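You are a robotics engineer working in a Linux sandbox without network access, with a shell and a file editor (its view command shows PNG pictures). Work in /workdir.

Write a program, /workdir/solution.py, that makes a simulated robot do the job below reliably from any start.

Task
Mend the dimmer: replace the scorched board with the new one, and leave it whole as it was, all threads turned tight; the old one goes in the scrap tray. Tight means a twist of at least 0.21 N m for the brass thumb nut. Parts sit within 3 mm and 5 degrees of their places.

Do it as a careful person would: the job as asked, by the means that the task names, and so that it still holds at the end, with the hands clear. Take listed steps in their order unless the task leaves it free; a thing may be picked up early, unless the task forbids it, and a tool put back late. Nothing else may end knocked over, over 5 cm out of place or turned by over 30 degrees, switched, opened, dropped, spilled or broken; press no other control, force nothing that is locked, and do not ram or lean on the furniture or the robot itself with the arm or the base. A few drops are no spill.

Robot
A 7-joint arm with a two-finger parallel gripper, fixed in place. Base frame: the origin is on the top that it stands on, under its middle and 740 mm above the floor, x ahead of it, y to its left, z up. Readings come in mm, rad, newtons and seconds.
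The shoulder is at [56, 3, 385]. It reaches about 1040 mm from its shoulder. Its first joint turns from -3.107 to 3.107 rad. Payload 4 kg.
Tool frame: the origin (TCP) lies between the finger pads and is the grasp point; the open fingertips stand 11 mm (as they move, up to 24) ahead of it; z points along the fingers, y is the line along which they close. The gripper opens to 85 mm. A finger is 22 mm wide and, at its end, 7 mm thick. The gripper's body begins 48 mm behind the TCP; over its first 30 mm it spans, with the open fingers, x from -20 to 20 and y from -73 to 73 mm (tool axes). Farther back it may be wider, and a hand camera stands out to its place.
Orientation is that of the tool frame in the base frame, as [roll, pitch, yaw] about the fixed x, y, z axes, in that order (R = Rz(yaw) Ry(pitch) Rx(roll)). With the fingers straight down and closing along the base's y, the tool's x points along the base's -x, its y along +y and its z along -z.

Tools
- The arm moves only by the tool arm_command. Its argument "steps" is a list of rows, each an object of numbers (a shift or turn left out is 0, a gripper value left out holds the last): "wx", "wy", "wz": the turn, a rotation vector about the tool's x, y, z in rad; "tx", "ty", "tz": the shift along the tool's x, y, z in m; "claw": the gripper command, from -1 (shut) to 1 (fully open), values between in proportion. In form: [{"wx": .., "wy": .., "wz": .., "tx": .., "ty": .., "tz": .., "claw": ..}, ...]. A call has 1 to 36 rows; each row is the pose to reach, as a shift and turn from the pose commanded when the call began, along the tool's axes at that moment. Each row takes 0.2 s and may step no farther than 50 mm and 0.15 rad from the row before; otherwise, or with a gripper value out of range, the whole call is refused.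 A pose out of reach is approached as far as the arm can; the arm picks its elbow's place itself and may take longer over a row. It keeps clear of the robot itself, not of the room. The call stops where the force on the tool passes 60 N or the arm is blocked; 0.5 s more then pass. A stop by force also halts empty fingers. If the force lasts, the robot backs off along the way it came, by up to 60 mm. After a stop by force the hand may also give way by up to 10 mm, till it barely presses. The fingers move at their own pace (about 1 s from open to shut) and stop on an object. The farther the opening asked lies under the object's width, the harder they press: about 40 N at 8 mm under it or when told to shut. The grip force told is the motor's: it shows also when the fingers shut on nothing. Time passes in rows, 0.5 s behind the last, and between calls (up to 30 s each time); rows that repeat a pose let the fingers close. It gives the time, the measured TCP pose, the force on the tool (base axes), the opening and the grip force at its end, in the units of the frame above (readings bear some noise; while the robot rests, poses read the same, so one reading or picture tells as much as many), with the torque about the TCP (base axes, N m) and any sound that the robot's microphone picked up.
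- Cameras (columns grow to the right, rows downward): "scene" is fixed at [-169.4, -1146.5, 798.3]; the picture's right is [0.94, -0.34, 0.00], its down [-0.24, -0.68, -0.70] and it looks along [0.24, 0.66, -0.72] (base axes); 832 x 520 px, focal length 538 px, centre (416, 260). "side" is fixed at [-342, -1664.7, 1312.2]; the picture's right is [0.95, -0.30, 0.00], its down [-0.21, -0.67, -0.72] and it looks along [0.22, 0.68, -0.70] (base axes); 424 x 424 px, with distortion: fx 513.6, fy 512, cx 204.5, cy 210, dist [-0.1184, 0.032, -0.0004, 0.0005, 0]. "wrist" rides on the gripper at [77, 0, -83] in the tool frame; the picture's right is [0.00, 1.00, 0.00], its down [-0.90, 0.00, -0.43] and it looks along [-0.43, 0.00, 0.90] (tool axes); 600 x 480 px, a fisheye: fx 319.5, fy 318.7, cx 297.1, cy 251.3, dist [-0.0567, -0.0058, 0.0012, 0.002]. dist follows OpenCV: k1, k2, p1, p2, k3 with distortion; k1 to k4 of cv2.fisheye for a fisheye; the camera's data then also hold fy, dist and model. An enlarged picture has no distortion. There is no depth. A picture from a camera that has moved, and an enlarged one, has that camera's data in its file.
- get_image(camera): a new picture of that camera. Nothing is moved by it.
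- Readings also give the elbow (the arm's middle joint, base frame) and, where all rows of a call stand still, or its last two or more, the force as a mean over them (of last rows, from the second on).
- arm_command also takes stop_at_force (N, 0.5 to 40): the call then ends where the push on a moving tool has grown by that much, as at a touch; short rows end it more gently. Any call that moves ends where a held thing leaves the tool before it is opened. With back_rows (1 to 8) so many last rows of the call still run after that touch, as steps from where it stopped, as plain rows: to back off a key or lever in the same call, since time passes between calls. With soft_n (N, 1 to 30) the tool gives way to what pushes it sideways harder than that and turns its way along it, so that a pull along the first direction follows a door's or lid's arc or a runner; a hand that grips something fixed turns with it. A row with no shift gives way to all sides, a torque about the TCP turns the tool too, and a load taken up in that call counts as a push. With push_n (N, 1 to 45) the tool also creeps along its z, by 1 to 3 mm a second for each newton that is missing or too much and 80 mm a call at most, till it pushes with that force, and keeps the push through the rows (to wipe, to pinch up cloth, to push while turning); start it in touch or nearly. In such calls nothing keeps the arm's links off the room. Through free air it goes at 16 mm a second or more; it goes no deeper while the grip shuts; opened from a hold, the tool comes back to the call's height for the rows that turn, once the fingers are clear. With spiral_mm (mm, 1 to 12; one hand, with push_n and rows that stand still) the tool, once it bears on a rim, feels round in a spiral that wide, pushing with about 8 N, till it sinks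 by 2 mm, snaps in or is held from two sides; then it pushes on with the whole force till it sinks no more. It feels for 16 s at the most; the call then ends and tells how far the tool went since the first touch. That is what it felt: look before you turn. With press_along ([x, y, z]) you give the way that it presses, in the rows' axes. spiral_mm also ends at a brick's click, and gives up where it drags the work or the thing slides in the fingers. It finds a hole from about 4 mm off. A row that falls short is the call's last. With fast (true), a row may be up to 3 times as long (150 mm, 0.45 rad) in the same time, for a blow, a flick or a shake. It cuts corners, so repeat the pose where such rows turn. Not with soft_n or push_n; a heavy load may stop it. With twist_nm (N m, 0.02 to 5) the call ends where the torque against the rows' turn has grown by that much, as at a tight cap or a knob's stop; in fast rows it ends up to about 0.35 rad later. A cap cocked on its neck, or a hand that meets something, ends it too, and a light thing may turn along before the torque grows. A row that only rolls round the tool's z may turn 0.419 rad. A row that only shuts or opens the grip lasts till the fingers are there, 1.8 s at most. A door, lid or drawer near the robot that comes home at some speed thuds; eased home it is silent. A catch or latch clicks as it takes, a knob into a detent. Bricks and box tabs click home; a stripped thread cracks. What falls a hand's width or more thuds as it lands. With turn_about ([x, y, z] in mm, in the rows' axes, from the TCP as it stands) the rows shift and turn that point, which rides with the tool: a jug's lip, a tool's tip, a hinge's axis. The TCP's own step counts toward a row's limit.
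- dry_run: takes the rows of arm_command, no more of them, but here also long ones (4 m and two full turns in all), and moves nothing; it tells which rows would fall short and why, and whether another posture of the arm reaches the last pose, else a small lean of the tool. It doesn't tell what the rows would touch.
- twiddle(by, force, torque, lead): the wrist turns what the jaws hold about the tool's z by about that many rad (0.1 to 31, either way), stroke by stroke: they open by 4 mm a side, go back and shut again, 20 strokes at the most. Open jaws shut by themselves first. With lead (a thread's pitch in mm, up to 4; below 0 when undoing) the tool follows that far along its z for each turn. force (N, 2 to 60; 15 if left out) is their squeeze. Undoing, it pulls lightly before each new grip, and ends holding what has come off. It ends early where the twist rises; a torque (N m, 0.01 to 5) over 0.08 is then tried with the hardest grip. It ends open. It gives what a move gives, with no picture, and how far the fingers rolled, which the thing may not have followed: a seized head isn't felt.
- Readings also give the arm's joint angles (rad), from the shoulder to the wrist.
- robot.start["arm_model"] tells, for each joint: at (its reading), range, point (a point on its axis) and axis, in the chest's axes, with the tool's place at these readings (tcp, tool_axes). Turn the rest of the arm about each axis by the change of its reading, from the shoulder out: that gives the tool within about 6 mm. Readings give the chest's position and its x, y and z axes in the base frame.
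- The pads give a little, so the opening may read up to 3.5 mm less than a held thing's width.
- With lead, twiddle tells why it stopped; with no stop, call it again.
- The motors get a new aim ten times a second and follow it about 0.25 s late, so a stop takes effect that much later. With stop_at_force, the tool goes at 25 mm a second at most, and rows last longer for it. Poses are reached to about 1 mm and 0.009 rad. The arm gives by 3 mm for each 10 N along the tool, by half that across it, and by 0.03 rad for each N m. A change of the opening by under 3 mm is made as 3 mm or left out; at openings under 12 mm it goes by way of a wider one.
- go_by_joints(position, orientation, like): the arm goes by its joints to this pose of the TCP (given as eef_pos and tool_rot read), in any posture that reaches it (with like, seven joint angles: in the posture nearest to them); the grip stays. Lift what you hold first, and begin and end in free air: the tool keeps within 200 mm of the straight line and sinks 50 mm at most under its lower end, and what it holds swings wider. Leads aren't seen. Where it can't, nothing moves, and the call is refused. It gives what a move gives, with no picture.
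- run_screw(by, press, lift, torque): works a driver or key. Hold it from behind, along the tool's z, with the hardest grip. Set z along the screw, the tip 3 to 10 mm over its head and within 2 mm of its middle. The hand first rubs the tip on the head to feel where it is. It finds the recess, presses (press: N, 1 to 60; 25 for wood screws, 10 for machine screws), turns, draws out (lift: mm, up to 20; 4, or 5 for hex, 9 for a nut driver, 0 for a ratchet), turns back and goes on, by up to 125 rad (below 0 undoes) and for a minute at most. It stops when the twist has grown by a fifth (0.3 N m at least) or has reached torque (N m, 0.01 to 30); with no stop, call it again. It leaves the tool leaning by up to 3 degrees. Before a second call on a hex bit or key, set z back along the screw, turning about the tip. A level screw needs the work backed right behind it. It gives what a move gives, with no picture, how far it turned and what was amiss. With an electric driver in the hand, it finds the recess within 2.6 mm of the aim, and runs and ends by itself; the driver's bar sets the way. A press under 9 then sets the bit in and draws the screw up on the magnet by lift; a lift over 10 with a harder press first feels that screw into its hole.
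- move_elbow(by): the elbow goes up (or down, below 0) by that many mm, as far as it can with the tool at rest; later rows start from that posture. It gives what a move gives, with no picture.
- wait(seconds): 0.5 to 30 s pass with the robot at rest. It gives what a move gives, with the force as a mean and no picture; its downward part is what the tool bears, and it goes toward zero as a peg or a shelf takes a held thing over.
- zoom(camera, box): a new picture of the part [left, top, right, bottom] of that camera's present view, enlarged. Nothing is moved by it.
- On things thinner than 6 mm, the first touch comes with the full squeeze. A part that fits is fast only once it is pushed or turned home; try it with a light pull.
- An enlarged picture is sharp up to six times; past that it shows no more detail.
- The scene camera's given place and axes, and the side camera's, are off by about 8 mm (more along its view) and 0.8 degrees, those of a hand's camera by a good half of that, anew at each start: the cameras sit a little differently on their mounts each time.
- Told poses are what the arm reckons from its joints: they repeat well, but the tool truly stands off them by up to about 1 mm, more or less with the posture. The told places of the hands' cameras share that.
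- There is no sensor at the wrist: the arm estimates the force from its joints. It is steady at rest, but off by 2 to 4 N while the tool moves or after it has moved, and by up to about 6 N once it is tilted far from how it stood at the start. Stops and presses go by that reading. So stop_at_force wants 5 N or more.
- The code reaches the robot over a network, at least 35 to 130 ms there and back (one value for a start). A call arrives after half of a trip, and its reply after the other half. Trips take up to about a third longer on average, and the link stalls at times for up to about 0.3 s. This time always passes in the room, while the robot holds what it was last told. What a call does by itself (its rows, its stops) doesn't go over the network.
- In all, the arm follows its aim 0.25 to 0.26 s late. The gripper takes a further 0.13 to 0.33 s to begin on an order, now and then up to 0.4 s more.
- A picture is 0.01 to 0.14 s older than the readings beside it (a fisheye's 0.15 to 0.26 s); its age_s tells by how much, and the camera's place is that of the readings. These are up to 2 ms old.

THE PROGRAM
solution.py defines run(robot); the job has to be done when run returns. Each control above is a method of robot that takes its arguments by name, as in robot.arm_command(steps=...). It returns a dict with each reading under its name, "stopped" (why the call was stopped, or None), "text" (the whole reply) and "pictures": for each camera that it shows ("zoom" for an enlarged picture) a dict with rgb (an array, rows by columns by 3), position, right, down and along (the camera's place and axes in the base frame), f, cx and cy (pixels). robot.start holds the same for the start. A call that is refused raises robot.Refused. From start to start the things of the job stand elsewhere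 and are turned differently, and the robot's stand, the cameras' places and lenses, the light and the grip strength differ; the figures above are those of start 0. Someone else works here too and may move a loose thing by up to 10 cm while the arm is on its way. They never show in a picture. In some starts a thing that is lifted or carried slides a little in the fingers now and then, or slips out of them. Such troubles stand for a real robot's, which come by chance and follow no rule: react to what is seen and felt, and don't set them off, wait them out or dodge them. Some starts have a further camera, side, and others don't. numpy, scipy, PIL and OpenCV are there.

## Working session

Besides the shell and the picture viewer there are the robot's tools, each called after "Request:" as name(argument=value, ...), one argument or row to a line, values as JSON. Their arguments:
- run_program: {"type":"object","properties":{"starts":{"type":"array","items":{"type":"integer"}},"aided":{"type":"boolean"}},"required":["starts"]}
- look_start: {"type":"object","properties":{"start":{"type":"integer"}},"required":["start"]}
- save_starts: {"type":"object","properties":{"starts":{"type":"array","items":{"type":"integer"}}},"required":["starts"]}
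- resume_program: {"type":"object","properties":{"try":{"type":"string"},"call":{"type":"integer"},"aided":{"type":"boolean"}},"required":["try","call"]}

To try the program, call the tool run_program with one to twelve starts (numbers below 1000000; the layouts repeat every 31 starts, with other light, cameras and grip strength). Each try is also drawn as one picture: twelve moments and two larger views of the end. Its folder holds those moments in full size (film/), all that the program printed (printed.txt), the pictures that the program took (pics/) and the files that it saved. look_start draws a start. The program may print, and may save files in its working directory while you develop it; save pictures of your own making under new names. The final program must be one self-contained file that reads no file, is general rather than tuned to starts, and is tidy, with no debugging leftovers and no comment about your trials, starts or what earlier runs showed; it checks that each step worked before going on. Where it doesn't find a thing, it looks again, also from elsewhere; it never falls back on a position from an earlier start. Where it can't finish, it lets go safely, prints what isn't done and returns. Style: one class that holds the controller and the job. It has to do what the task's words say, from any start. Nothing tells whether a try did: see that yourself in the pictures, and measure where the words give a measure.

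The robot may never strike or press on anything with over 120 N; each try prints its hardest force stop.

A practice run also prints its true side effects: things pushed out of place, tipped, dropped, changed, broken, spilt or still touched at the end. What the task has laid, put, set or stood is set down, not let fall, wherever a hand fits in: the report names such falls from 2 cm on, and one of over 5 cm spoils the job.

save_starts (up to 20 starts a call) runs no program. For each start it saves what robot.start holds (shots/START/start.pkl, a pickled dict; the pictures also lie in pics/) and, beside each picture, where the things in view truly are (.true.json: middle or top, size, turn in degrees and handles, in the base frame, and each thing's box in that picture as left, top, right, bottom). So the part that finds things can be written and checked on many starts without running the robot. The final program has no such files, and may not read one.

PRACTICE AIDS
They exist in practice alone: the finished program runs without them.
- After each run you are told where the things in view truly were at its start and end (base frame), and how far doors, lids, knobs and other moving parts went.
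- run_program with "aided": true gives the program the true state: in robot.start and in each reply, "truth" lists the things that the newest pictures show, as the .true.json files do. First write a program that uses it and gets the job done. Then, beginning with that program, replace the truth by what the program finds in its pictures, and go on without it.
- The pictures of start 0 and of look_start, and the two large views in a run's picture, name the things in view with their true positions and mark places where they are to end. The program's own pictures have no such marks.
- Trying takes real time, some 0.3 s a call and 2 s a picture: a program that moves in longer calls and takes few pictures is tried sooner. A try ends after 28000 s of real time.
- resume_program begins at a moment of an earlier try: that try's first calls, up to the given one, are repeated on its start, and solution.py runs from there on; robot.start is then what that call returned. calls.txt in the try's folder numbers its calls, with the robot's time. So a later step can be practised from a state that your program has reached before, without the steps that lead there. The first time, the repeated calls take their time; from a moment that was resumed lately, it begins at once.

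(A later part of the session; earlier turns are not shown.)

View /workdir/v/a.png

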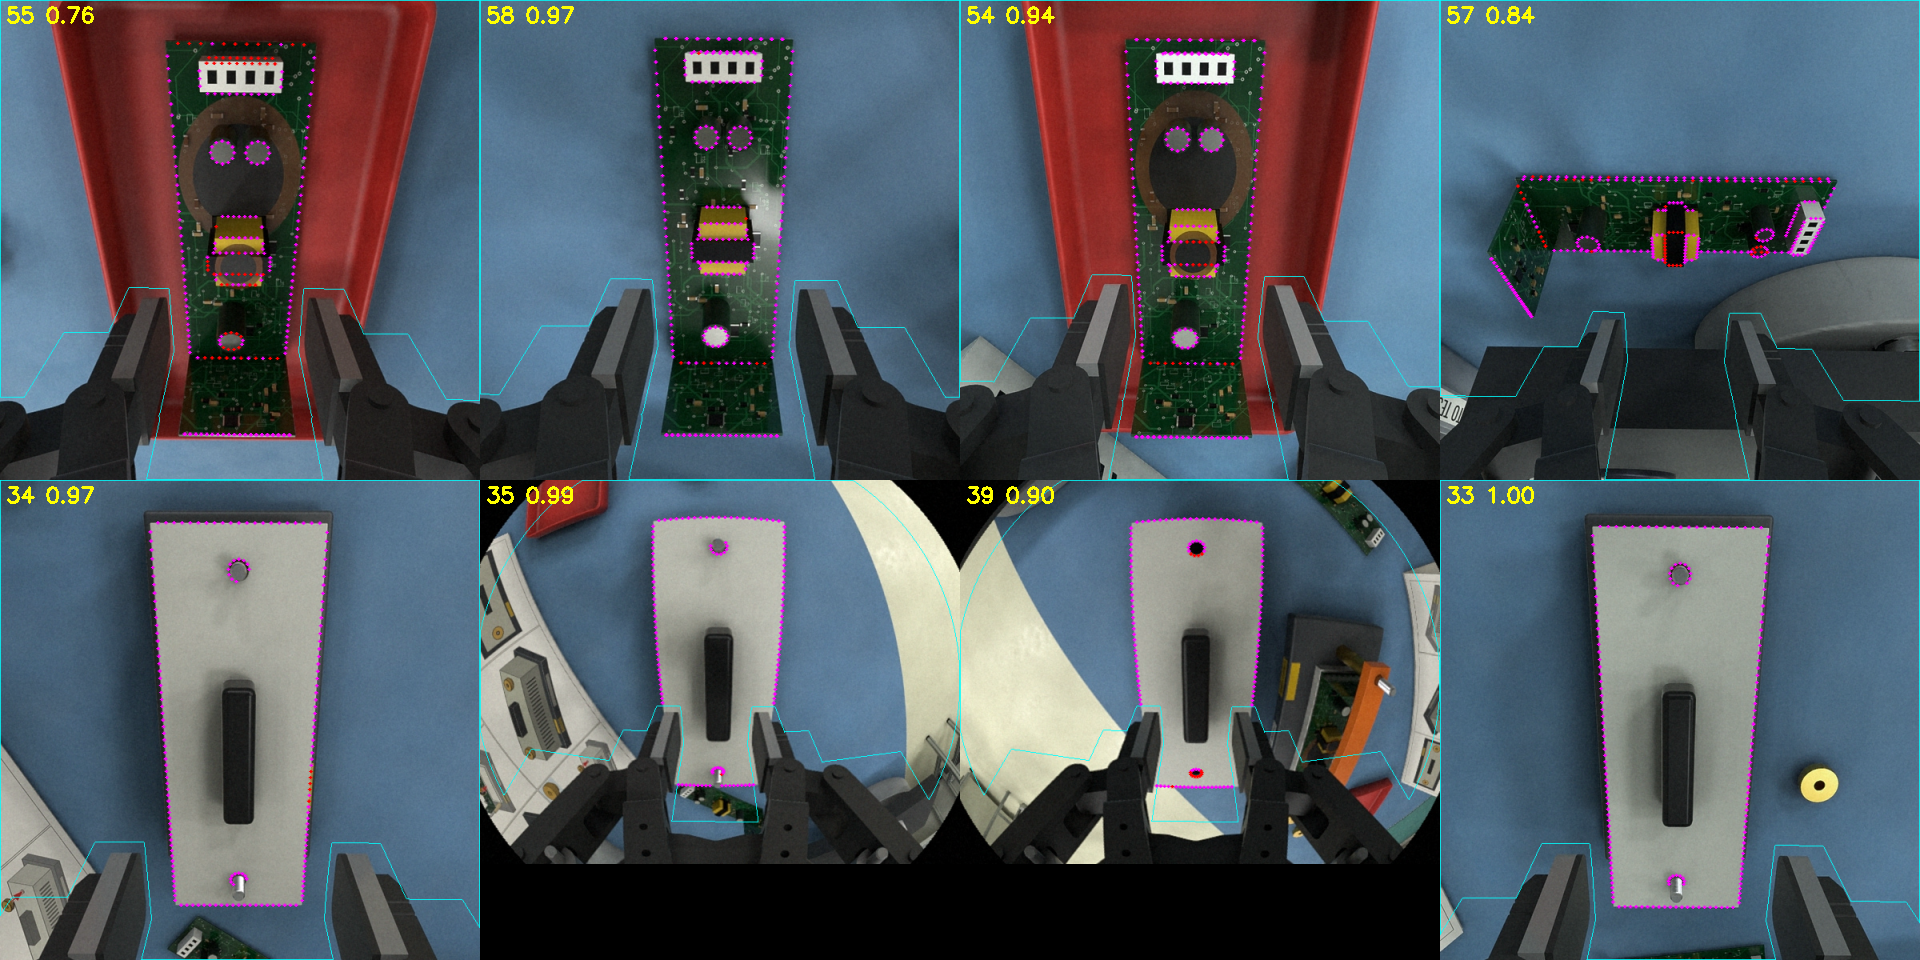

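```bash
cd /workdir && wc -l src/*.py && cat src/a_head.py src/b_sight.py
```

```text
  292 src/a_head.py
  206 src/b_sight.py
  222 src/c_arm.py
  180 src/d_survey.py
  176 src/e_handle.py
   79 src/f_nuts.py
   47 src/g_job.py
    3 src/z_end.py
 1205 total
"""Mends the dimmer: swaps its scorched board for the new one and closes it again.

Lengths are in mm and angles in rad. A pose is a 4 x 4 matrix, in the base frame unless told
otherwise. Every part is modelled as a few upright solids; the same model serves to find it by
its colours, to measure it by its edges and to keep the hand clear of it.
"""

from contextlib import suppress
from functools import lru_cache
from itertools import groupby, product
from types import SimpleNamespace

import cv2
import numpy as np
from numpy.linalg import inv, norm
from scipy.optimize import least_squares
from scipy.spatial.transform import Rotation


# ---------------------------------------------------------------------------------- geometry

def frame(shift=(0, 0, 0), turn=(0, 0, 0)):
    pose = np.eye(4)
    pose[:3, :3] = Rotation.from_rotvec(turn).as_matrix()
    pose[:3, 3] = shift
    return pose


def flat(x=0, y=0, z=0, yaw=0):
    return frame((x, y, z), (0, 0, yaw))


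def downward(yaw, lean=0):
    """The tool with its fingers down, its camera toward yaw and its fingertips leant that way."""
    return flat(yaw=yaw) @ frame(turn=(np.pi, 0, 0)) @ frame(turn=(0, lean, 0))


def raised(pose, height):
    return flat(z=height) @ pose


def nudged(pose, change):
    return pose @ frame(change[:3], change[3:])


def change_between(start, end):
    """The shift and turn, in the axes of start, that nudge it to end."""
    step = inv(start) @ end
    return np.r_[step[:3, 3], Rotation.from_matrix(step[:3, :3]).as_rotvec()]


def distance(one, other):
    return norm(one[:3, 3] - other[:3, 3])


def heading(pose):
    return np.arctan2(pose[1, 0], pose[0, 0])


def wrap(angle):
    return (angle + np.pi) % (2 * np.pi) - np.pi


def carry(pose, points):
    return np.asarray(points, float) @ pose[:3, :3].T + pose[:3, 3]


def lattice(*axes):
    return np.stack(np.meshgrid(*axes, indexing="ij"), -1)


def solid(x, y, bottom, top, length, width=None, colours=(), sharp=True):
    """An upright box or, with no width, a cylinder; with no height, a mere marking. Only the
    edges of sharp solids are measured by."""
    return SimpleNamespace(x=x, y=y, bottom=bottom, top=top, length=length, width=width or length,
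                           round=width is None, colours=colours, sharp=sharp)


def walls(bottom, top, length, width, thickness, colours=()):
    ends = [solid(side * (length - thickness) / 2, 0, bottom, top, thickness, width, colours)
            for side in (-1, 1)]
    return ends + [solid(0, side * (width - thickness) / 2, bottom, top, length, thickness, colours)
                   for side in (-1, 1)]


def outline(body, z, spacing, grow=0):
    """Points round a solid at the height z, each followed by its tangent."""
    half = np.array([body.length, body.width]) / 2 + grow
    if body.round:
        angles = np.linspace(0, 2 * np.pi, max(12, int(6.3 * half[0] / spacing)), endpoint=False)
        outward = np.c_[np.cos(angles), np.sin(angles)]
        points, along = outward * half, outward[:, ::-1] * (-1, 1)
    else:
        corners = half * np.array([(1, -1), (1, 1), (-1, 1), (-1, -1), (1, -1)])
        points, along = np.empty((0, 2)), np.empty((0, 2))
        for start, side in zip(corners, np.diff(corners, axis=0)):
            count = int(norm(side) / spacing)
            shares = (np.arange(count) + 1)[:, None] / (count + 1)
            points = np.r_[points, start + shares * side]
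            along = np.r_[along, np.tile(side / norm(side), (count, 1))]
    level = np.zeros(len(points))
    return np.c_[points + (body.x, body.y), level + z, along, level]


def covers(body, points, grow=0):
    """Which points lie within the solid's footprint."""
    offset = np.abs(points[..., :2] - (body.x, body.y))
    if body.round:
        return norm(offset, axis=-1) <= body.length / 2 + grow
    return (offset <= np.array([body.length, body.width]) / 2 + grow + 1e-6).all(-1)


def filling(body, spacing, heights, grow=0):
    """Points all over the solid's footprint at the given heights."""
    axes = [middle + np.linspace(-0.5, 0.5, int(size / spacing) + 2) * max(size + 2 * grow, 0)
            for middle, size in ((body.x, body.length), (body.y, body.width))]
    points = lattice(*axes, heights).reshape(-1, 3)
    points = points[covers(body, points, max(grow, -body.width / 2 + 0.1))]
    return np.r_[points, outline(body, heights[0], spacing, grow)[:, :3]] if body.round else points


def hidden(eye, points, bodies):
    """Which points are out of the eye's sight behind the bodies, given as (pose, solid)."""
    result = np.zeros(len(points), bool)
    for pose, body in bodies:
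        angles = np.arange(0, 12, 1 if body.round else 3) * np.pi / 6
        faces = np.r_[np.c_[np.cos(angles), np.sin(angles), 0 * angles], [(0, 0, 1), (0, 0, -1)]]
        half = np.array([body.length, body.width, body.top - body.bottom]) / 2
        extent = np.abs(faces) @ half
        if body.round:
            extent[:-2] = 0.96 * half[0]
        into = inv(pose @ flat(body.x, body.y, body.bottom + half[2]))
        near = carry(into, points) @ faces.T - extent + 0.15
        far = carry(into, eye) @ faces.T - extent + 0.15
        crossing = near / (near - far + 1e-12)
        enter = np.where(near > far, crossing, 0).max(1)
        leave = np.where(near < far, crossing, 1).min(1)
        result |= (enter < leave) & (half[2] > 0)
    return result


# ------------------------------------------------------------------------------------- models

STUD_X, STUD_TOP, PITCH, THREAD_LENGTH = 94, 113, 1.25, 8
TWIST = 0.3  # N m; a nut counts as tight from 0.21
NUTS = ("first nut", "second nut")
BOARDS = ("old board", "new board")

NUT = [solid(0, 0, 5, 16, 29.5, colours=("yellow", "not mat")), solid(0, 0, 16, 16, 9),
       solid(0, 0, 0, 5, 18, sharp=False)]
BOARD = [solid(0, 0, 0, 1.6, 150, 50, ("green",)), solid(-73, 0, 1.6, 49, 1.6, 50),
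         solid(0, 0, 5, 22, 22.3, 18.3, ("yellow",)), solid(0, 0, 1.6, 24, 9.2, 24.2),
         solid(66.1, 0, 1.6, 14.3, 9.3, 26.4, ("light",)), solid(-41.3, 3, 23.8, 23.8, 10.5),
         *[solid(43.1, y, 18.8, 18.8, 8) for y in (-6, 6)]]
SHAPES = {
    "chassis": [solid(0, 0, 0, 24, 250, 116, ("grey",), sharp=False),
                solid(0, 0, 24, 30, 156, 56, ("light",), sharp=False),
                *walls(24, 34, 158, 58, 2),
                *[solid(x, 0, 24, 79, 15) for x in (-STUD_X, STUD_X)],
                *[solid(x, 0, 79, 112, 8) for x in (-STUD_X, STUD_X)]],
    "stud": [solid(0, 0, 0, 17, 8), solid(0, 0, 18, 18, 6.5)],
    "cover": [solid(0, 0, 0, 71, 230, 86, ("light",)),
              solid(0, 0, 71, 95, 80, 18, ("black",), sharp=False),
              *[solid(x, 0, 71, 71, 10.5) for x in (-STUD_X, STUD_X)]],
    "bar": [solid(0, 0, 0, 12, 210, 24, ("orange",)),
            *[solid(x, 0, 12, 12, 10.5) for x in (-STUD_X, STUD_X)]],
    "bench": [],
    "tray": [solid(0, 0, 0, 4, 208, 108, sharp=False), *walls(0, 25, 210, 110, 3),
             solid(0, 0, 20, 20, 210, 110, ("red",), sharp=False)],
    **dict.fromkeys(NUTS, NUT), **dict.fromkeys(BOARDS, BOARD),
}

# Ranges of log(blue / red), of green against both and of brightness, all measured from the mat's.
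COLOURS = {
    "mat": ((-0.14, 0.16), (-0.06, 0.06), (-1.2, 0.6)),
    "grey": ((-0.7, -0.33), (-0.12, 0.07), (-9, 9)),
    "light": ((-0.7, -0.33), (-0.12, 0.07), (-0.1, 9)),
    "black": ((-0.75, -0.25), (-0.15, 0.1), (-9, -0.65)),
    "green": ((-0.95, 0.1), (0.1, 9), (-9, 9)),
    "yellow": ((-9, -0.9), (0.13, 9), (-9, 9)),
    "orange": ((-9, -1.0), (-0.25, 0.16), (-9, 9)),
    "red": ((-9, -0.9), (-9, -0.25), (-9, 9)),
}

# Where each part sits on the chassis, and how far above that it first meets what guides it.
SEATS = {"cover": flat(z=24), "bar": flat(z=79), **dict.fromkeys(BOARDS, flat(z=30)),
         NUTS[0]: flat(-STUD_X, 0, 95), NUTS[1]: flat(STUD_X, 0, 95)}
ENTRY = {"cover": 20, "bar": 34, **dict.fromkeys(BOARDS, 4), **dict.fromkeys(NUTS, 10)}

# How each part may be gripped: the tool's yaw, the width between the pads, the fingertips' height.
GRIPS = {"cover": [(yaw, 18, 76.5) for yaw in (0, np.pi)],
         "bar": [(yaw, 24, 3) for yaw in (0, np.pi)],
         **dict.fromkeys(NUTS, [(turn * np.pi / 6, 29.5, 3) for turn in range(12)]),
         **dict.fromkeys(BOARDS, [(turn * np.pi / 2, 22.3 if turn % 2 else 24.2, 8.5)
                                  for turn in range(4)])}

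STAND = [solid(15, 43, 0, 101, 210, 346), solid(60, 0, 0, 300, 100), solid(-40, 165, 0, 300, 70)]
CAMERA = np.array([77, 0, -82.5])
WRIST, WRIST_RANGE = (0, 0, -309.5), np.array([254, 724])
SPREAD, HOVER, LIFT = 20, 55, 120
CELL, MAP_SPAN = 2, 1020
COARSE = lattice(*[np.arange(3 - MAP_SPAN, MAP_SPAN, 3 * CELL)] * 2, [0])[:, :, 0]

# How far a pose may be off, in each shift and turn, when it is fitted to a picture.
LEVEL = (8, 8, 0.01, 1e-5, 1e-5, 0.1)
ON_THREAD = (3, 3, 4, 1e-5, 1e-5, 1e-5)
ASKEW = (3, 3, 3, 0.04, 0.04, 0.04)
IN_HAND = (4, 0.5, 4, 0.01, 0.1, 0.01)


def hand(gap):
    """The hand's solids in the tool frame: the seven that its camera can see come first."""
    tip = np.interp(gap, (30, 45, 65, 85), (23.5, 21.6, 17.5, 11))
    return [*[solid(0, side * (gap / 2 + 5), -5, tip, 22, 10) for side in (-1, 1)],
            *[solid(0, side * (gap / 2 + 10), -40, tip - 26, 28, 19) for side in (-1, 1)],
            *[solid(0, side * (gap / 4 + 37), -90, tip - 52, 38, 73 - gap / 2) for side in (-1, 1)],
            solid(0, 0, -100, -58, 40, 84), solid(0, 0, -300, -85, 84),
            solid(-40, 0, -120, -83, 24, 40), solid(69, 0, -125, -80, 62, 28),
            solid(56, 0, -162, -140, 44, 94)]


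def skin(bodies, grow=0):
    """Points all over the solids' surfaces."""
    points = []
    for body in bodies:
        ends = body.bottom - grow, body.top + grow
        points.append(filling(body, 8, ends, grow))
        points += [outline(body, z, 8, grow)[:, :3] for z in np.arange(*ends, 16)]
    return np.vstack(points)


@lru_cache
def hand_skin(gap):
    """Points all over the hand, in the tool frame, with a margin round all but the fingertips."""
    return np.r_[skin(hand(gap)[:2]), skin(hand(gap)[2:], 4)]


def grasps(name):
    """The ways to hold a part, each with the tool's pose in the part's frame."""
    result = []
    for (yaw, width, tips), lean in product(GRIPS[name], np.radians(np.arange(-42, 43, 7))):
        pads = flat(z=tips + 7 * np.cos(lean) + 11 * abs(np.sin(lean)))
        result.append(SimpleNamespace(pose=pads @ downward(yaw, lean) @ flat(z=-16.5), yaw=yaw,
                                      width=width, cost=4 * abs(lean) + 0.5 * (width == 22.3)))
    return sorted(result, key=lambda grasp: grasp.cost)


def size(name):
    """A part's length, width and height."""
    return np.max([(body.length, body.width, body.top) for body in SHAPES[name]], axis=0)


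def corners(name):
    return lattice((-0.5, 0.5), (-0.5, 0.5), (0, 1)).reshape(-1, 3) * size(name)


def mismatch(name, pose, goal):
    """How far the part's farthest corner is from where it would be at the goal."""
    points = [(0, 0, 0)] if name in NUTS else corners(name)
    return norm(carry(pose, points) - carry(goal, points), axis=1).max()


def cells(points):
    """The index of the map cells under the points."""
    index = np.clip((points[..., :2] + MAP_SPAN) / CELL, 0, 2 * MAP_SPAN / CELL - 1).astype(int)
    return index[..., 0], index[..., 1]


def stamp(heights, bodies, grow):
    """Raises a height map to the tops of the bodies, given as (pose, solid)."""
    for pose, body in (item for item in bodies if item[1].top > item[1].bottom):
        rim = np.stack(cells(carry(pose, outline(body, body.top, 2, grow)[:, :3]))[::-1], -1)
        left, top, width, height = cv2.boundingRect(rim.astype(np.int32))
        patch = np.zeros((height, width), np.float32)
        cv2.fillConvexPoly(patch, cv2.convexHull((rim - (left, top)).astype(np.int32)),
                           pose[2, 3] + body.top)
        window = heights[top:top + height, left:left + width]
        np.maximum(window, patch, out=window)
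    return heights


def widened(image, length):
    """The map with its high places grown outward by that length."""
    across = 2 * int(length / CELL) + 1
    return cv2.dilate(image, np.ones((across, across), np.uint8))


def inland(mask):
    """How far each cell lies inside the mask."""
    return CELL * cv2.distanceTransform(mask.astype(np.uint8), cv2.DIST_L2, 5)


# ----------------------------------------------------------------------------------- pictures

def make_view(picture, mount=np.zeros(6)):
    """A picture with its camera's pose; mount is how the camera truly sits against the told pose."""
    axes = np.c_[picture["right"], picture["down"], picture["along"]]
    told = frame(picture["position"], Rotation.from_matrix(axes).as_rotvec())
    image = cv2.GaussianBlur(picture["rgb"].astype(np.float32), (0, 0), 0.9)
    return SimpleNamespace(
        told=told, pose=nudged(told, mount), image=image, masks={},
        usable=np.ones(image.shape[:2], np.uint8),
        focal=np.array([picture["f"], picture.get("fy") or picture["f"]]),
        centre=np.array([picture["cx"], picture["cy"]]) - 0.5,
        fisheye=picture["dist"] if picture.get("model") == "fisheye" else None)


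def project(view, points):
    local = (points - view.pose[:3, 3]) @ view.pose[:3, :3]
    slope = local[..., :2] / np.maximum(local[..., 2:], 1e-3)
    if view.fisheye is not None:
        radius = norm(slope, axis=-1, keepdims=True) + 1e-9
        angle = np.arctan(radius)
        slope = slope / radius * angle * np.polyval([*view.fisheye[::-1], 1], angle ** 2)
    return np.clip(slope * view.focal + view.centre, -5000, 5000)


def sample(image, pixels, mode=cv2.INTER_NEAREST):
    """The image's values at the pixels, zero outside it."""
    count = pixels.size // 2
    spots = np.resize(pixels.astype(np.float32), (count // 256 + 1, 256, 2))
    values = cv2.remap(image, spots, None, mode).reshape(-1, *image.shape[2:])
    return values[:count].reshape(pixels.shape[:-1] + image.shape[2:])


def blank_out(view, pose, bodies):
    """Marks as unusable what the solids at that pose cover, and a fisheye's black corners."""
    for body in bodies:
        pixels = project(view, carry(pose, filling(body, 10, (body.bottom, body.top), 1)))
        cv2.fillConvexPoly(view.usable, cv2.convexHull(pixels.astype(np.int32)), 0)
    if view.fisheye is not None:
        pixels = lattice(*map(np.arange, view.usable.shape))[..., ::-1]
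        view.usable[norm((pixels - view.centre) / view.focal, axis=-1) > 0.95] = 0


def colour_mask(view, colour):
    """Which usable pixels have that colour. The blue mat serves as the colour chart."""
    if not view.masks:
        red, green, blue = np.log(view.image + 6).transpose(2, 0, 1)
        tones = np.dstack([blue - red, green - (red + blue) / 2, (red + green + blue) / 3])
        lit = tones[(view.usable > 0) & (tones[..., 2] > 3.3)]
        counts, blues, greens = np.histogram2d(*lit.T[:2], (30, 16), ((0.1, 1), (-0.1, 0.22)))
        votes = cv2.GaussianBlur(counts, (0, 0), 1) * blues[1:, None] ** 3
        row, column = np.unravel_index(votes.argmax(), votes.shape)
        peak = np.array([blues[row] + 0.015, greens[column] + 0.01])
        mat = lit[(np.abs(lit[:, :2] - peak) < (0.08, 0.04)).all(1)]
        tones -= np.median(mat, 0) if len(mat) > 500 else (0.5, 0.05, 4.6)
        for name, ranges in COLOURS.items():
            view.masks[name] = (cv2.inRange(tones, *zip(*ranges)) > 0) * view.usable
        view.masks["not mat"] = view.usable - view.masks["mat"]
    return view.masks[colour]


def probes(bodies):
    """Where each colour of the bodies shows from above (weight > 0) and just ends (weight < 0)."""
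    result = []
    for pose, body in bodies:
        for colour in body.colours:
            spacing = max(5, (body.length + body.width) / 12)
            inset = min(4, body.width / 8)
            inside = carry(pose, outline(body, body.top, spacing, -inset)[:, :3])
            inside = inside[~hidden(carry(pose, (0, 0, 1e5)), inside, bodies)]
            around = carry(pose, outline(body, body.top, spacing, inset + 2)[:, :3])
            if len(inside) > 3:
                weight = np.sqrt(body.length + body.width)
                result += [(point, colour, weight / len(inside)) for point in inside]
                result += [(point, colour, -weight / len(around)) for point in around]
    return result


def search(views, bodies, near, span, yaws, shunned=()):
    """The level pose within span of near at which the bodies' colours match the views best.

    Returns it with its score, which is 1 for a perfect match. Places within 20 mm of a shunned
    pose are left out, and of two equal matches the nearer one wins.
    """
    tests, step = probes(bodies), 3 if span < 300 else 5
    border = int(max(norm(point[:2]) for point, _, _ in tests) / step) + 2
    half = int(span / step) + border
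    axis = np.arange(-half, half + 1) * step
    ground = lattice(axis, axis, [0])[:, :, 0] + near[:3, 3]
    overhead = [(1 + (norm((ground - view.pose[:3, 3])[..., :2], axis=-1) / 150) ** 2) ** -2
                for view in views]
    maps = {}
    for height, colour in {(round(point[2]), colour) for point, colour, _ in tests}:
        votes, looks = 3e-6, 1e-5
        for view, weight in zip(views, overhead):
            pixels = project(view, ground + (0, 0, height))
            votes = votes + weight * sample(colour_mask(view, colour), pixels)
            looks = looks + weight * sample(view.usable, pixels)
        maps[height, colour] = cv2.GaussianBlur((votes / looks).astype(np.float32), (0, 0), 0.6)
    places = ground[border:-border, border:-border]
    cost = 0.04 * norm(places - near[:3, 3], axis=-1) / span
    for pose in shunned:
        cost[norm(places[..., :2] - pose[:2, 3], axis=-1) < 20] = 9
    total = sum(max(weight, 0) for _, _, weight in tests)
    count, best = len(places), (None, -9)
    for yaw in yaws:
        score = -cost.astype(np.float32)
        shifts = np.round(carry(flat(yaw=yaw), [test[0] for test in tests]) / step).astype(int)
        for (point, colour, weight), (row, column, _) in zip(tests, shifts + border):
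            patch = maps[round(point[2]), colour][row:row + count, column:column + count]
            score += np.float32(weight / total) * patch
        if score.max() > best[1]:
            best = flat(*places[np.unravel_index(score.argmax(), score.shape)], yaw), score.max()
    return best


def visible_edges(view, bodies, pose, others):
    """The points and tangents, in the part's frame, of those edges that the view can show."""
    eye = view.pose[:3, 3]
    edges = []
    for body in bodies:
        if not body.sharp:
            continue
        spacing = 2.5 if body.length < 100 else 4
        edges += [outline(body, z, spacing) for z in {body.top, body.bottom}]
        if body.round:
            toward = carry(inv(pose), eye)[:2] - (body.x, body.y)
            spread = np.arccos(min(1, body.length / 2 / norm(toward)))
            for angle in np.arctan2(toward[1], toward[0]) + np.array([-spread, spread]):
                x, y = (body.x, body.y) + body.length / 2 * np.array([np.cos(angle), np.sin(angle)])
                if norm(toward) > 0.2 * norm(eye - pose[:3, 3]):
                    edges += [[(x, y, z, 0, 0, 1)] for z in np.arange(body.bottom + 2, body.top - 1, 2)]
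    edges = np.vstack(edges)
    points = carry(pose, edges[:, :3])
    seen = sample(view.usable, project(view, points)) > 0
    return edges[seen & ~hidden(eye, points, [(pose, body) for body in bodies] + list(others))]


def edge_candidates(view, edges, pose, reach):
    """For each model edge point, the strongest steps in the picture across it, within reach."""
    points = carry(pose, edges[:, :3])
    pixels = project(view, points)
    along = project(view, carry(pose, edges[:, :3] + 0.2 * edges[:, 3:])) - pixels
    along /= norm(along, axis=1, keepdims=True) + 1e-9
    across = along[:, ::-1] * (1, -1)
    scale = norm(points - view.pose[:3, 3], axis=1, keepdims=True) / view.focal[0]
    width = int(np.clip(reach / np.median(scale), 3, 90)) + 2
    steps = np.arange(-width, width + 1)
    strip = (pixels[:, None, None] + across[:, None, None] * steps[:, None, None]
             + along[:, None, None] * np.arange(-2, 3)[:, None])
    profile = sample(view.image, strip, cv2.INTER_LINEAR).mean(2)
    slope = norm(profile[:, 2:] - profile[:, :-2], axis=2) / 2
    before, here, after = slope[:, :-2], slope[:, 1:-1], slope[:, 2:]
    peak = (here > before) & (here >= after) & (here > 2)
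    peak &= sample(view.usable, strip[:, 2:-2, 2]) > 0
    offsets = steps[2:-2] + 0.5 * (before - after) / np.minimum(before - 2 * here + after, -1e-6)
    strength = np.where(peak, here / (here + 6), 0)
    best = np.argsort(-strength, axis=1)[:, :5]
    return (pixels, across * scale, np.take_along_axis(offsets, best, 1) * scale,
            np.take_along_axis(strength, best, 1))


def fit(view, bodies, pose, doubt, reach=6, others=(), pivot=None):
    """Moves a part's pose till its edges lie on the picture's.

    doubt is how far the pose may be off in each shift and turn of the pivot frame (the part's
    own by default). The result holds the pose, the share of the edges that were found as its
    quality, and the edge points with the pixels and normals at which they were seen.
    """
    pivot = pose if pivot is None else pivot
    within, doubt, change = inv(pivot) @ pose, np.array(doubt, float), np.zeros(6)
    for stage, span in enumerate((reach, 2, 1)):
        pose = nudged(pivot, change) @ within
        edges = visible_edges(view, bodies, pose, others)
        if len(edges) < 12:
            return SimpleNamespace(pose=pose, quality=0)
        pixels, normals, offsets, strength = edge_candidates(view, edges, pose, 1.3 * span)
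        pixel_size = np.median(norm(normals, axis=1))
        slopes = np.empty((len(edges), 6))
        for axis, small in enumerate(np.diag([0.1] * 3 + [0.001] * 3)):
            shifted = project(view, carry(nudged(pivot, change + small) @ within, edges[:, :3]))
            slopes[:, axis] = ((shifted - pixels) * normals).sum(1) / small[axis]
        step, widths = np.zeros(6), (0.5, 0.4, 0.3, 0.3)
        if stage == 0:
            lever = np.abs(slopes).max(0) + 1e-9
            limits = np.minimum(reach / lever, 2.5 * doubt)
            loose = np.argsort(-limits * lever)[:3]
            trials = np.zeros((13 ** 3, 6))
            trials[:, loose] = lattice(*np.outer(limits[loose], np.linspace(-1, 1, 13))).reshape(-1, 3)
            misses = (offsets - (trials @ slopes.T)[..., None]) / (reach / 6)
            step = trials[(strength * np.exp(-0.5 * misses ** 2)).max(2).sum(1).argmax()]
            widths = (reach / 6, reach / 6, reach / 9, 0.5)
        for width in widths:
            misses = offsets - (slopes @ step)[:, None]
            support = strength * np.exp(-0.5 * (misses / max(width, 0.6 * pixel_size)) ** 2)
            chosen = np.arange(len(edges)), support.argmax(1)
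            weighted = slopes.T * support[chosen] / 0.4 ** 2
            step = step + np.linalg.solve(weighted @ slopes + np.diag(doubt ** -2),
                                          weighted @ misses[chosen] - (change + step) / doubt ** 2)
        change += step
    found = (strength[chosen] > 0) & (np.abs(misses[chosen]) < max(0.5, 1.2 * pixel_size))
    pixels = pixels + normals * (offsets[chosen] / (normals ** 2).sum(1))[:, None]
    return SimpleNamespace(pose=nudged(pivot, change) @ within, quality=found.mean(), edges=edges,
                           found=found, pixels=pixels, normals=normals)
```

```bash
cd /workdir && cat src/c_arm.py src/d_survey.py
```

```text
class DimmerRepair:
    """Drives the arm through the repair. A step that goes wrong raises RuntimeError."""

    def __init__(self, robot):
        start = robot.start
        self.robot = robot
        self.shoulder = np.r_[start["arm_model"]["point"][0][:2], 0] + start["chest position"]
        self.offsets = [np.zeros(3)]
        self.note(start)
        self.lens = make_view(start["pictures"]["wrist"])
        self.offsets = [self.lens.told[:3, 3] - carry(self.tool, CAMERA)]
        self.note(start)
        self.camera, self.mount = inv(self.tool) @ self.lens.told, np.zeros(6)
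        self.aim, self.opening = self.tool, 85
        self.at, self.mounted = {}, set(SEATS) - {"new board"}
        self.spots, self.claims = {}, {}
        self.held = self.hold = self.grasp = None
        self.ground = np.zeros((2 * MAP_SPAN // CELL,) * 2, np.float32)
        self.mat = self.bench = self.ground > 0

    # ------------------------------------------------------------------------------- the arm

    def note(self, reply):
        """Keeps a reply's readings, with the tool's place as the wrist camera's data reckon it."""
        place = reply["eef_pos"] + np.mean(self.offsets, axis=0)
        self.tool = frame(place, Rotation.from_euler("xyz", reply["tool_rot"]).as_rotvec())
        self.gap, self.joints, self.resting = reply["finger_gap"], reply["joint angles"], False
        return reply

    @staticmethod
    def rows(changes, opening):
        keys = ("tx", "ty", "tz", "wx", "wy", "wz", "claw")
        return [dict(zip(keys, np.r_[change[:3] / 1000, change[3:], opening / 42.5 - 1].tolist()))
                for change in changes]

    def send(self, changes, **options):
        """One call of the arm, to changes from the present aim; returns why it stopped, or None."""
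        reply = self.note(self.robot.arm_command(steps=self.rows(changes, self.opening), **options))
        self.aim = nudged(self.aim, changes[-1])
        miss = change_between(self.aim, self.tool)
        if reply["stopped"] or "push_n" in options or norm(miss[:3]) > 3 or norm(miss[3:]) > 0.03:
            self.aim = self.tool
        return reply["stopped"] or ("it fell short" if norm(miss[:3]) > 8 else None)

    def follow(self, poses, **options):
        for first in range(0, len(poses), 20):
            changes = [change_between(self.aim, pose) for pose in poses[first:first + 20]]
            if norm(changes[0][:3]) > 49 or norm(changes[0][3:]) > 0.149:
                changes.insert(0, changes[0] / 2)
            stopped = self.send(changes, **options)
            if stopped:
                return stopped
        return None

    @staticmethod
    def line(start, goal, step=45):
        change = change_between(start, goal)
        count = int(max(norm(change[:3]) / step, norm(change[3:]) / 0.135)) + 1
        return [nudged(start, change * (index + 1) / count) for index in range(count)]

    def move(self, goal):
        return self.follow(self.line(self.aim, goal))

    def creep(self, goal, force, step=2.5):
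        """Goes straight and slowly, and stops where the push has grown by that force."""
        return self.follow(self.line(self.aim, goal, step), stop_at_force=force)

    def settle(self, goal):
        """Brings the tool exactly to a pose nearby, in free air."""
        for _ in range(4):
            if self.move(goal):
                raise RuntimeError("the hand was stopped on its approach")
            miss = change_between(self.aim, self.tool)
            if norm(miss[:2]) + 90 * abs(miss[5]) < 0.6 and norm(miss[3:5]) < 0.008:
                return
            self.aim = nudged(self.aim, miss / 2)

    def jaws(self, opening):
        if opening != self.opening:
            self.opening = opening
            self.send([np.zeros(6)])

    def polar(self, pose):
        """A tool pose as bearing, radius, height, two tilts and roll, all seen from the shoulder."""
        x, y = pose[:2, 3] - self.shoulder[:2]
        bearing = np.arctan2(y, x)
        turn = Rotation.from_matrix((flat(yaw=-bearing) @ pose @ downward(0))[:3, :3])
        return np.r_[bearing, np.hypot(x, y), pose[2, 3], turn.as_euler("XYZ")]

    def from_polar(self, bearing, radius, height, *angles):
        turn = Rotation.from_euler("XYZ", angles).as_rotvec()
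        return flat(*self.shoulder[:2], 0, bearing) @ frame((radius, 0, height), turn) @ downward(0)

    def crossing(self, goal):
        """A level way from above the aim to above the goal: straight, but wide of the stand, and
        rolling the way that keeps the last joint within its range."""
        start, end = self.polar(self.aim), self.polar(goal)
        start[5] = self.joints[6] + wrap(start[5] - self.joints[6])
        start[2] = end[2] = max(start[2], end[2])
        sweep = (end[0] - start[0]) / np.pi
        count = 50
        for _ in range(2):
            shares = np.linspace(0, 1, count + 1)
            way = start + shares[:, None] * (end - start)
            chord = np.sinc(sweep) / (shares * np.sinc(shares * sweep) / end[1]
                                      + (1 - shares) * np.sinc((1 - shares) * sweep) / start[1])
            way[:, 1] = np.maximum(chord, min(start[1], end[1], 330))
            poses = [self.from_polar(*place) for place in way]
            steps = np.array([change_between(*pair) for pair in zip(poses, poses[1:])])
            pace = max(norm(steps[:, :3], axis=1).max() / 42, norm(steps[:, 3:], axis=1).max() / 0.13)
            count = int(pace * count) + 1
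        return poses

    def route(self, goal):
        """The way to a goal: up, across just high enough to clear everything, and down."""
        poses, points = self.crossing(goal), self.load_points()
        heights = np.maximum(widened(self.heights(), 14), 45)
        for _ in range(3):
            lack = np.clip(12 - min(self.headroom(pose, points, heights) for pose in poses), 0, 120)
            poses = [self.reachable(raised(pose, lack)) for pose in poses]
        poses = [self.aim, *poses, goal]
        return [pose for pair in zip(poses, poses[1:]) for pose in self.line(*pair)]

    def travel(self, goal):
        for _ in range(3):
            if abs(np.sin(self.joints[1]) * np.sin(self.joints[2])) > 0.4:
                self.note(self.robot.move_elbow(by=120))
            stopped = self.follow(self.route(goal))
            self.check_grip()
            if not stopped:
                return
        raise RuntimeError(f"the arm was stopped on its way ({stopped})")

    # ------------------------------------------------------------------------ room and reach

    def bodies(self, names):
        return [(self.at[name], body) for name in names for body in SHAPES[name]]

    def standing(self, *apart_from):
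        """The names of the parts that stand on the bench or on the chassis."""
        return [name for name in self.at if name != self.held and name not in apart_from]

    def heights(self, *apart_from):
        """A map of how high things stand on the bench."""
        bodies = self.bodies(self.standing(*apart_from)) + [(flat(), body) for body in STAND]
        return stamp(self.ground.copy(), bodies, 2)

    def load_points(self):
        """Points on the hand and on what it holds, in the tool frame."""
        points = hand_skin(round(self.gap))
        return np.r_[points, carry(self.hold, skin(SHAPES[self.held]))] if self.held else points

    @staticmethod
    def headroom(pose, points, heights):
        placed = carry(pose, points)
        return (placed[:, 2] - heights[cells(placed)]).min()

    def reachable(self, pose):
        """The tool pose, shifted toward or away from the shoulder if the wrist cannot get there."""
        wrist = carry(pose, WRIST) - self.shoulder
        out = norm(wrist[:2])
        limits = np.sqrt(np.maximum(WRIST_RANGE ** 2 - max(wrist[2], 0) ** 2, 0))
        return flat(*wrist[:2] * (np.clip(out, *limits) / out - 1)) @ pose

    def workable(self, pose, points, heights, rise=LIFT):
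        """Whether the tool can stand at that pose, clear of everything, and go straight up."""
        return (all(distance(one, self.reachable(one)) < 0.01 for one in (pose, raised(pose, rise)))
                and abs(self.polar(pose)[5]) < 2.8 and self.headroom(pose, points, heights) > 1)

    # --------------------------------------------------------------------------------- looking

    def picture(self, points=None):
        """A wrist picture with the arm at rest, enlarged round the points where that helps."""
        if not self.resting:
            self.note(self.robot.wait(seconds=0.5))
            self.resting = True
        limits = np.array(self.lens.usable.shape[::-1])
        low, high = np.zeros(2), limits
        if points is not None:
            self.lens.pose = nudged(self.tool @ self.camera, self.mount)
            pixels = project(self.lens, points)
            middle = np.clip((pixels.min(0) + pixels.max(0)) / 2, 50, limits - 50)
            half = np.maximum(np.ptp(pixels, axis=0) / 2 + 18, 50)
            low, high = np.maximum(middle - half, 0), np.minimum(middle + half, limits)
        if (high - low).max() < 380:
            box = np.r_[low, high].astype(int).tolist()
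            shot = self.robot.zoom(camera="wrist", box=box)["pictures"]["zoom"]
        else:
            shot = self.robot.get_image(camera="wrist")["pictures"]["wrist"]
        view = make_view(shot, self.mount)
        view.tool = view.told @ inv(self.camera)
        view.tool[:3, 3] = view.told[:3, 3] - view.tool[:3, :3] @ CAMERA
        if len(self.offsets) < 12:
            self.offsets.append(view.tool[:3, 3] - self.tool[:3, 3] + np.mean(self.offsets, axis=0))
        blank_out(view, view.tool, hand(self.gap)[:7])
        return view

    def surroundings(self):
        """A whole wrist picture in which what the hand holds does not count."""
        view = self.picture()
        if self.held:
            blank_out(view, view.tool @ self.hold, SHAPES[self.held])
        return view

    def viewpoint(self, name, ranges, yaws, sidesteps=(0,)):
        """A free tool pose from which the camera looks at the part, over the bench if it can be."""
        target = carry(self.at[name], (0, 0, size(name)[2] * (0.3 if name == "chassis" else 1)))
        heights, points = widened(self.heights(), 10), self.load_points()
        for limits in (heights + 999 * ~self.bench, heights):
            for length, lean, yaw, side in product(ranges, (0, 0.2, -0.2, 0.45, -0.4), yaws, sidesteps):
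                tool = downward(yaw, lean)
                tool[:3, 3] = target - carry(tool @ self.camera, (side, -0.05 * length, length))
                if self.workable(raised(tool, -10), points, limits, 40):
                    return tool
        raise RuntimeError(f"there is no room to look at the {name}")

    def facing(self, name, turn=0):
        """Tool yaws to look at a part with: along it first, and the easiest on the wrist first."""
        bearing = self.polar(self.at[name])[0]
        along = 0 if name in NUTS else wrap(2 * (heading(self.at[name]) - bearing)) / 2
        return bearing + along + turn + np.array([0, np.pi, -np.pi / 2, np.pi / 2])

    # ------------------------------------------------------------------------------ the survey

    @staticmethod
    def seen_as_mat(views, points):
        masks = [cv2.erode(colour_mask(view, "mat"), np.ones((3, 3), np.uint8)) for view in views]
        return np.any([sample(mask, project(view, points)) for mask, view in zip(masks, views)], axis=0)

    def map_mat(self, views):
        """Maps where the mat shows and, from its outline, the bench top."""
        mat = self.seen_as_mat(views, COARSE).astype(np.uint8)
        mat = cv2.morphologyEx(mat, cv2.MORPH_OPEN, np.ones((3, 3), np.uint8))
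        _, labels, stats, _ = cv2.connectedComponentsWithStats(mat)
        areas = np.r_[0, stats[1:, cv2.CC_STAT_AREA]]
        large = (areas > 0.1 * areas.max())[labels]
        if not large.any():
            raise RuntimeError("the bench is not in sight")
        bench = cv2.fillConvexPoly(np.zeros_like(mat), cv2.convexHull(cv2.findNonZero(large * mat)), 1)
        self.mat, self.bench = (np.kron(image, np.ones((3, 3))) > 0 for image in (mat & bench, bench))

    def map_heights(self, views):
        """Maps what else stands on the bench. Space counts as filled where no view shows the mat
        through it and filled space lies just below."""
        self.map_mat(views)
        known = self.bodies(self.standing()) + [(flat(), body) for body in STAND]
        known = stamp(np.zeros_like(self.ground), known, 22) > 0
        filled = (inland((inland(self.bench) > 12) & ~self.mat & ~known) > 7)[1::3, 1::3]
        allowed, tops = (self.bench & ~known)[1::3, 1::3], np.zeros(filled.shape, np.float32)
        for level in range(0, 290, 10):
            filled = (cv2.dilate(filled.astype(np.uint8), np.ones((3, 3), np.uint8)) > 0) & allowed
            filled[filled] = ~self.seen_as_mat(views, COARSE[filled] + (0, 0, level))
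            tops[filled] = level + 10
        self.ground = widened(np.kron(cv2.medianBlur(tops, 3), np.ones((3, 3), np.float32)), 4)
        self.mat = (self.mat | known) & self.bench

    def overview(self):
        """Takes pictures from high up, spread over the part of the bench that is within reach."""
        scene = make_view(self.robot.get_image(camera="scene")["pictures"]["scene"])
        self.map_mat([scene])
        middle = self.polar(self.bench_middle())[0]
        stations = [(self.from_polar(middle + side / radius, radius, 460, 0, 0, 0), lean)
                    for radius, lean in ((340, 0), (570, 0.45), (790, 0.45))
                    for side in (-285, -95, 95, 285)]
        views = []
        while True:
            depth = inland(self.bench)
            choices = [index for index, (camera, _) in enumerate(stations)
                       if depth[cells(camera[:3, 3])] > 90]
            if not choices:
                return views
            camera, lean = stations.pop(min(choices, key=lambda i: distance(stations[i][0], self.tool)))
            self.travel(camera @ frame(turn=(0, lean, 0)) @ flat(*-CAMERA))
            views.append(self.surroundings())
            self.map_mat([scene] + views)

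    def bench_middle(self):
        return flat(*(np.argwhere(self.bench).mean(0) * CELL - MAP_SPAN))

    def assembly(self, name):
        """The parts that are looked for together with that one."""
        together = name == "chassis" or name in self.mounted
        return ["chassis", *sorted(self.mounted)] if together else [name]

    def spot(self, name, views, span):
        """Looks for a part, by its colours, within span of where it was last known."""
        names = self.assembly(name)
        last = self.at[names[0]]
        yaws = np.arange(0, 360, 4) if names[0] in BOARDS else np.arange(-90, 90, 3)
        yaws = heading(last) + np.radians([0] if names[0] in NUTS else yaws)
        twins = [self.at[other] for pair in (NUTS, BOARDS) for other in pair
                 if names[0] in pair and other in self.standing(name)]
        bodies = [(inv(last) @ pose, body) for pose, body in self.bodies(names)]
        pose, score = search(views, bodies, last, span, yaws, twins)
        if score > 0.25 and mismatch(names[0], pose, last) > 9:
            self.update(names[0], pose)
        return score > 0.25

    def survey(self):
        """Finds the dimmer, the new board and the tray, and maps the bench round them."""
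        self.at = {}
        views = self.overview()
        middle = self.bench_middle()
        self.at = {"bench": flat(), "tray": middle, "new board": middle}
        self.place_dimmer(middle)
        if not all(self.spot(name, views, 650) for name in ("chassis", "tray", "new board")):
            raise RuntimeError("the dimmer, the new board and the tray were not all found")
        self.map_heights(views)
        close_views = self.calibrate()
        for view in views:
            view.pose = nudged(view.told, self.mount)
        self.map_heights(views)
        self.find_card_end(views + close_views)

    def place_dimmer(self, chassis):
        self.at.update({"chassis": chassis, **{name: chassis @ SEATS[name] for name in self.mounted}})

    def calibrate(self):
        """Works out how the wrist camera truly sits, from several looks at the closed dimmer."""
        self.locate("cover")
        model = SHAPES["cover"][:2] + [solid(x, 0, 76, 87, 29.5) for x in (-STUD_X, STUD_X)]
        bearing, views = self.polar(self.at["cover"])[0], []
        for turn, length, side in ((0, 340, 0), (-1, 230, 60), (-2.1, 210, 0), (-0.6, 260, -90),
                                   (0.5, 175, 0), (1.2, 250, 80), (2.1, 210, 0)):
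            yaws = bearing + turn * np.array([1, 0.7, 0.4])
            self.travel(self.viewpoint("cover", (length, length + 50, 400), yaws, (side, 0)))
            views.append(self.picture(carry(self.at["cover"], corners("cover"))))
        for reach, doubt in ((12, (8, 8, 6, 0.02, 0.02, 0.03)), (2, (1, 1, 1, 0.005, 0.005, 0.005))):
            cover = self.at["cover"]
            fits = [(view, fit(view, model, cover, doubt, reach)) for view in views]
            fits = [(view, result) for view, result in fits if result.quality > 0.55]
            if len(fits) < 5:
                raise RuntimeError("the dimmer did not show clearly enough to calibrate on")

            def misses(values):
                pose, parts = cover @ flat(*values[6:8], 0, values[8]), []
                for view in views:
                    view.pose = nudged(view.told, values[:6])
                for view, seen in fits:
                    error = project(view, carry(pose, seen.edges[:, :3])) - seen.pixels
                    parts.append((error * seen.normals).sum(1)[seen.found])
                return np.concatenate(parts)

            best = least_squares(misses, np.r_[self.mount, 0, 0, 0], loss="soft_l1", f_scale=0.3,
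                                 x_scale=[1, 1, 1, 0.003, 0.003, 0.003, 1, 1, 0.003])
            if np.median(np.abs(misses(best.x))) > 0.4:
                raise RuntimeError("the looks at the dimmer do not agree")
            self.mount = best.x[:6]
            self.update("cover", cover @ flat(*best.x[6:8], 0, best.x[8]))
        return views

    def find_card_end(self, views):
        """Turns the chassis's frame so that the end with the yellow CARD END label is its -x."""
        label = lattice(np.arange(-70, -34, 2), np.r_[-57:-44:2, 45:58:2], [24]).reshape(-1, 3)
        ways = [self.at["chassis"] @ flat(yaw=yaw) for yaw in (0, np.pi)]
        yellow = np.zeros(2)
        for (index, way), view in product(enumerate(ways), views):
            points = carry(way, label)
            shown = ~hidden(view.pose[:3, 3], points, self.bodies(self.mounted))
            yellow[index] += (sample(colour_mask(view, "yellow"), project(view, points)) * shown).sum()
        if yellow.max() < 20 + 3 * yellow.min():
            raise RuntimeError("the label at the card end was not seen")
        self.place_dimmer(ways[yellow.argmax()])

    def update(self, name, pose):
        """Notes a part's new pose; if a part of the dimmer has gone far, so has the rest."""
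        shift = pose @ inv(self.at[name])
        if name in ("chassis", "cover") or distance(pose, self.at[name]) > 4:
            for part in self.assembly(name):
                self.at[part] = shift @ self.at[part]
        self.at[name] = pose

    def sight(self, name, pose, doubt=LEVEL, reach=6):
        """Fits a part, expected at that pose, to a new picture from where the arm stands."""
        view = self.picture(carry(pose, corners(name)))
        others = self.bodies(self.standing(name))
        if self.held:
            others += [(view.tool @ self.hold, body) for body in SHAPES[self.held]]
        result = fit(view, SHAPES[name], pose, doubt, reach, others)
        if result.quality < 0.45:
            raise RuntimeError(f"the {name} does not show where it should")
        return result.pose

    def measure(self, name, reach=4):
        doubt = ON_THREAD if name in NUTS and name in self.mounted else LEVEL
        self.update(name, self.sight(name, self.at[name], doubt, reach))

    def locate(self, name):
        """Goes and finds out exactly where a part is now, looking past what the hand holds."""
        near = 190 if name in NUTS else 270
        sidesteps = {None: (0,), "cover": (190, -190)}.get(self.held, (110, -110))
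        for extra, turn in ((0, 0), (0, 0), (60, 1.2), (0, 0), (60, -1.2), (0, 0)):
            if turn < 0 and not self.spot(name, self.overview(), 650):
                continue
            ranges = near + extra + np.array([0, 60, 130])
            self.travel(self.viewpoint(name, ranges, self.facing(name, turn), sidesteps))
            expected = self.at[name]
            if self.spot(name, [self.surroundings()], 140) and distance(self.at[name], expected) < 40:
                with suppress(RuntimeError):
                    return self.measure(name, 9)
        raise RuntimeError(f"the {name} was not found")
```

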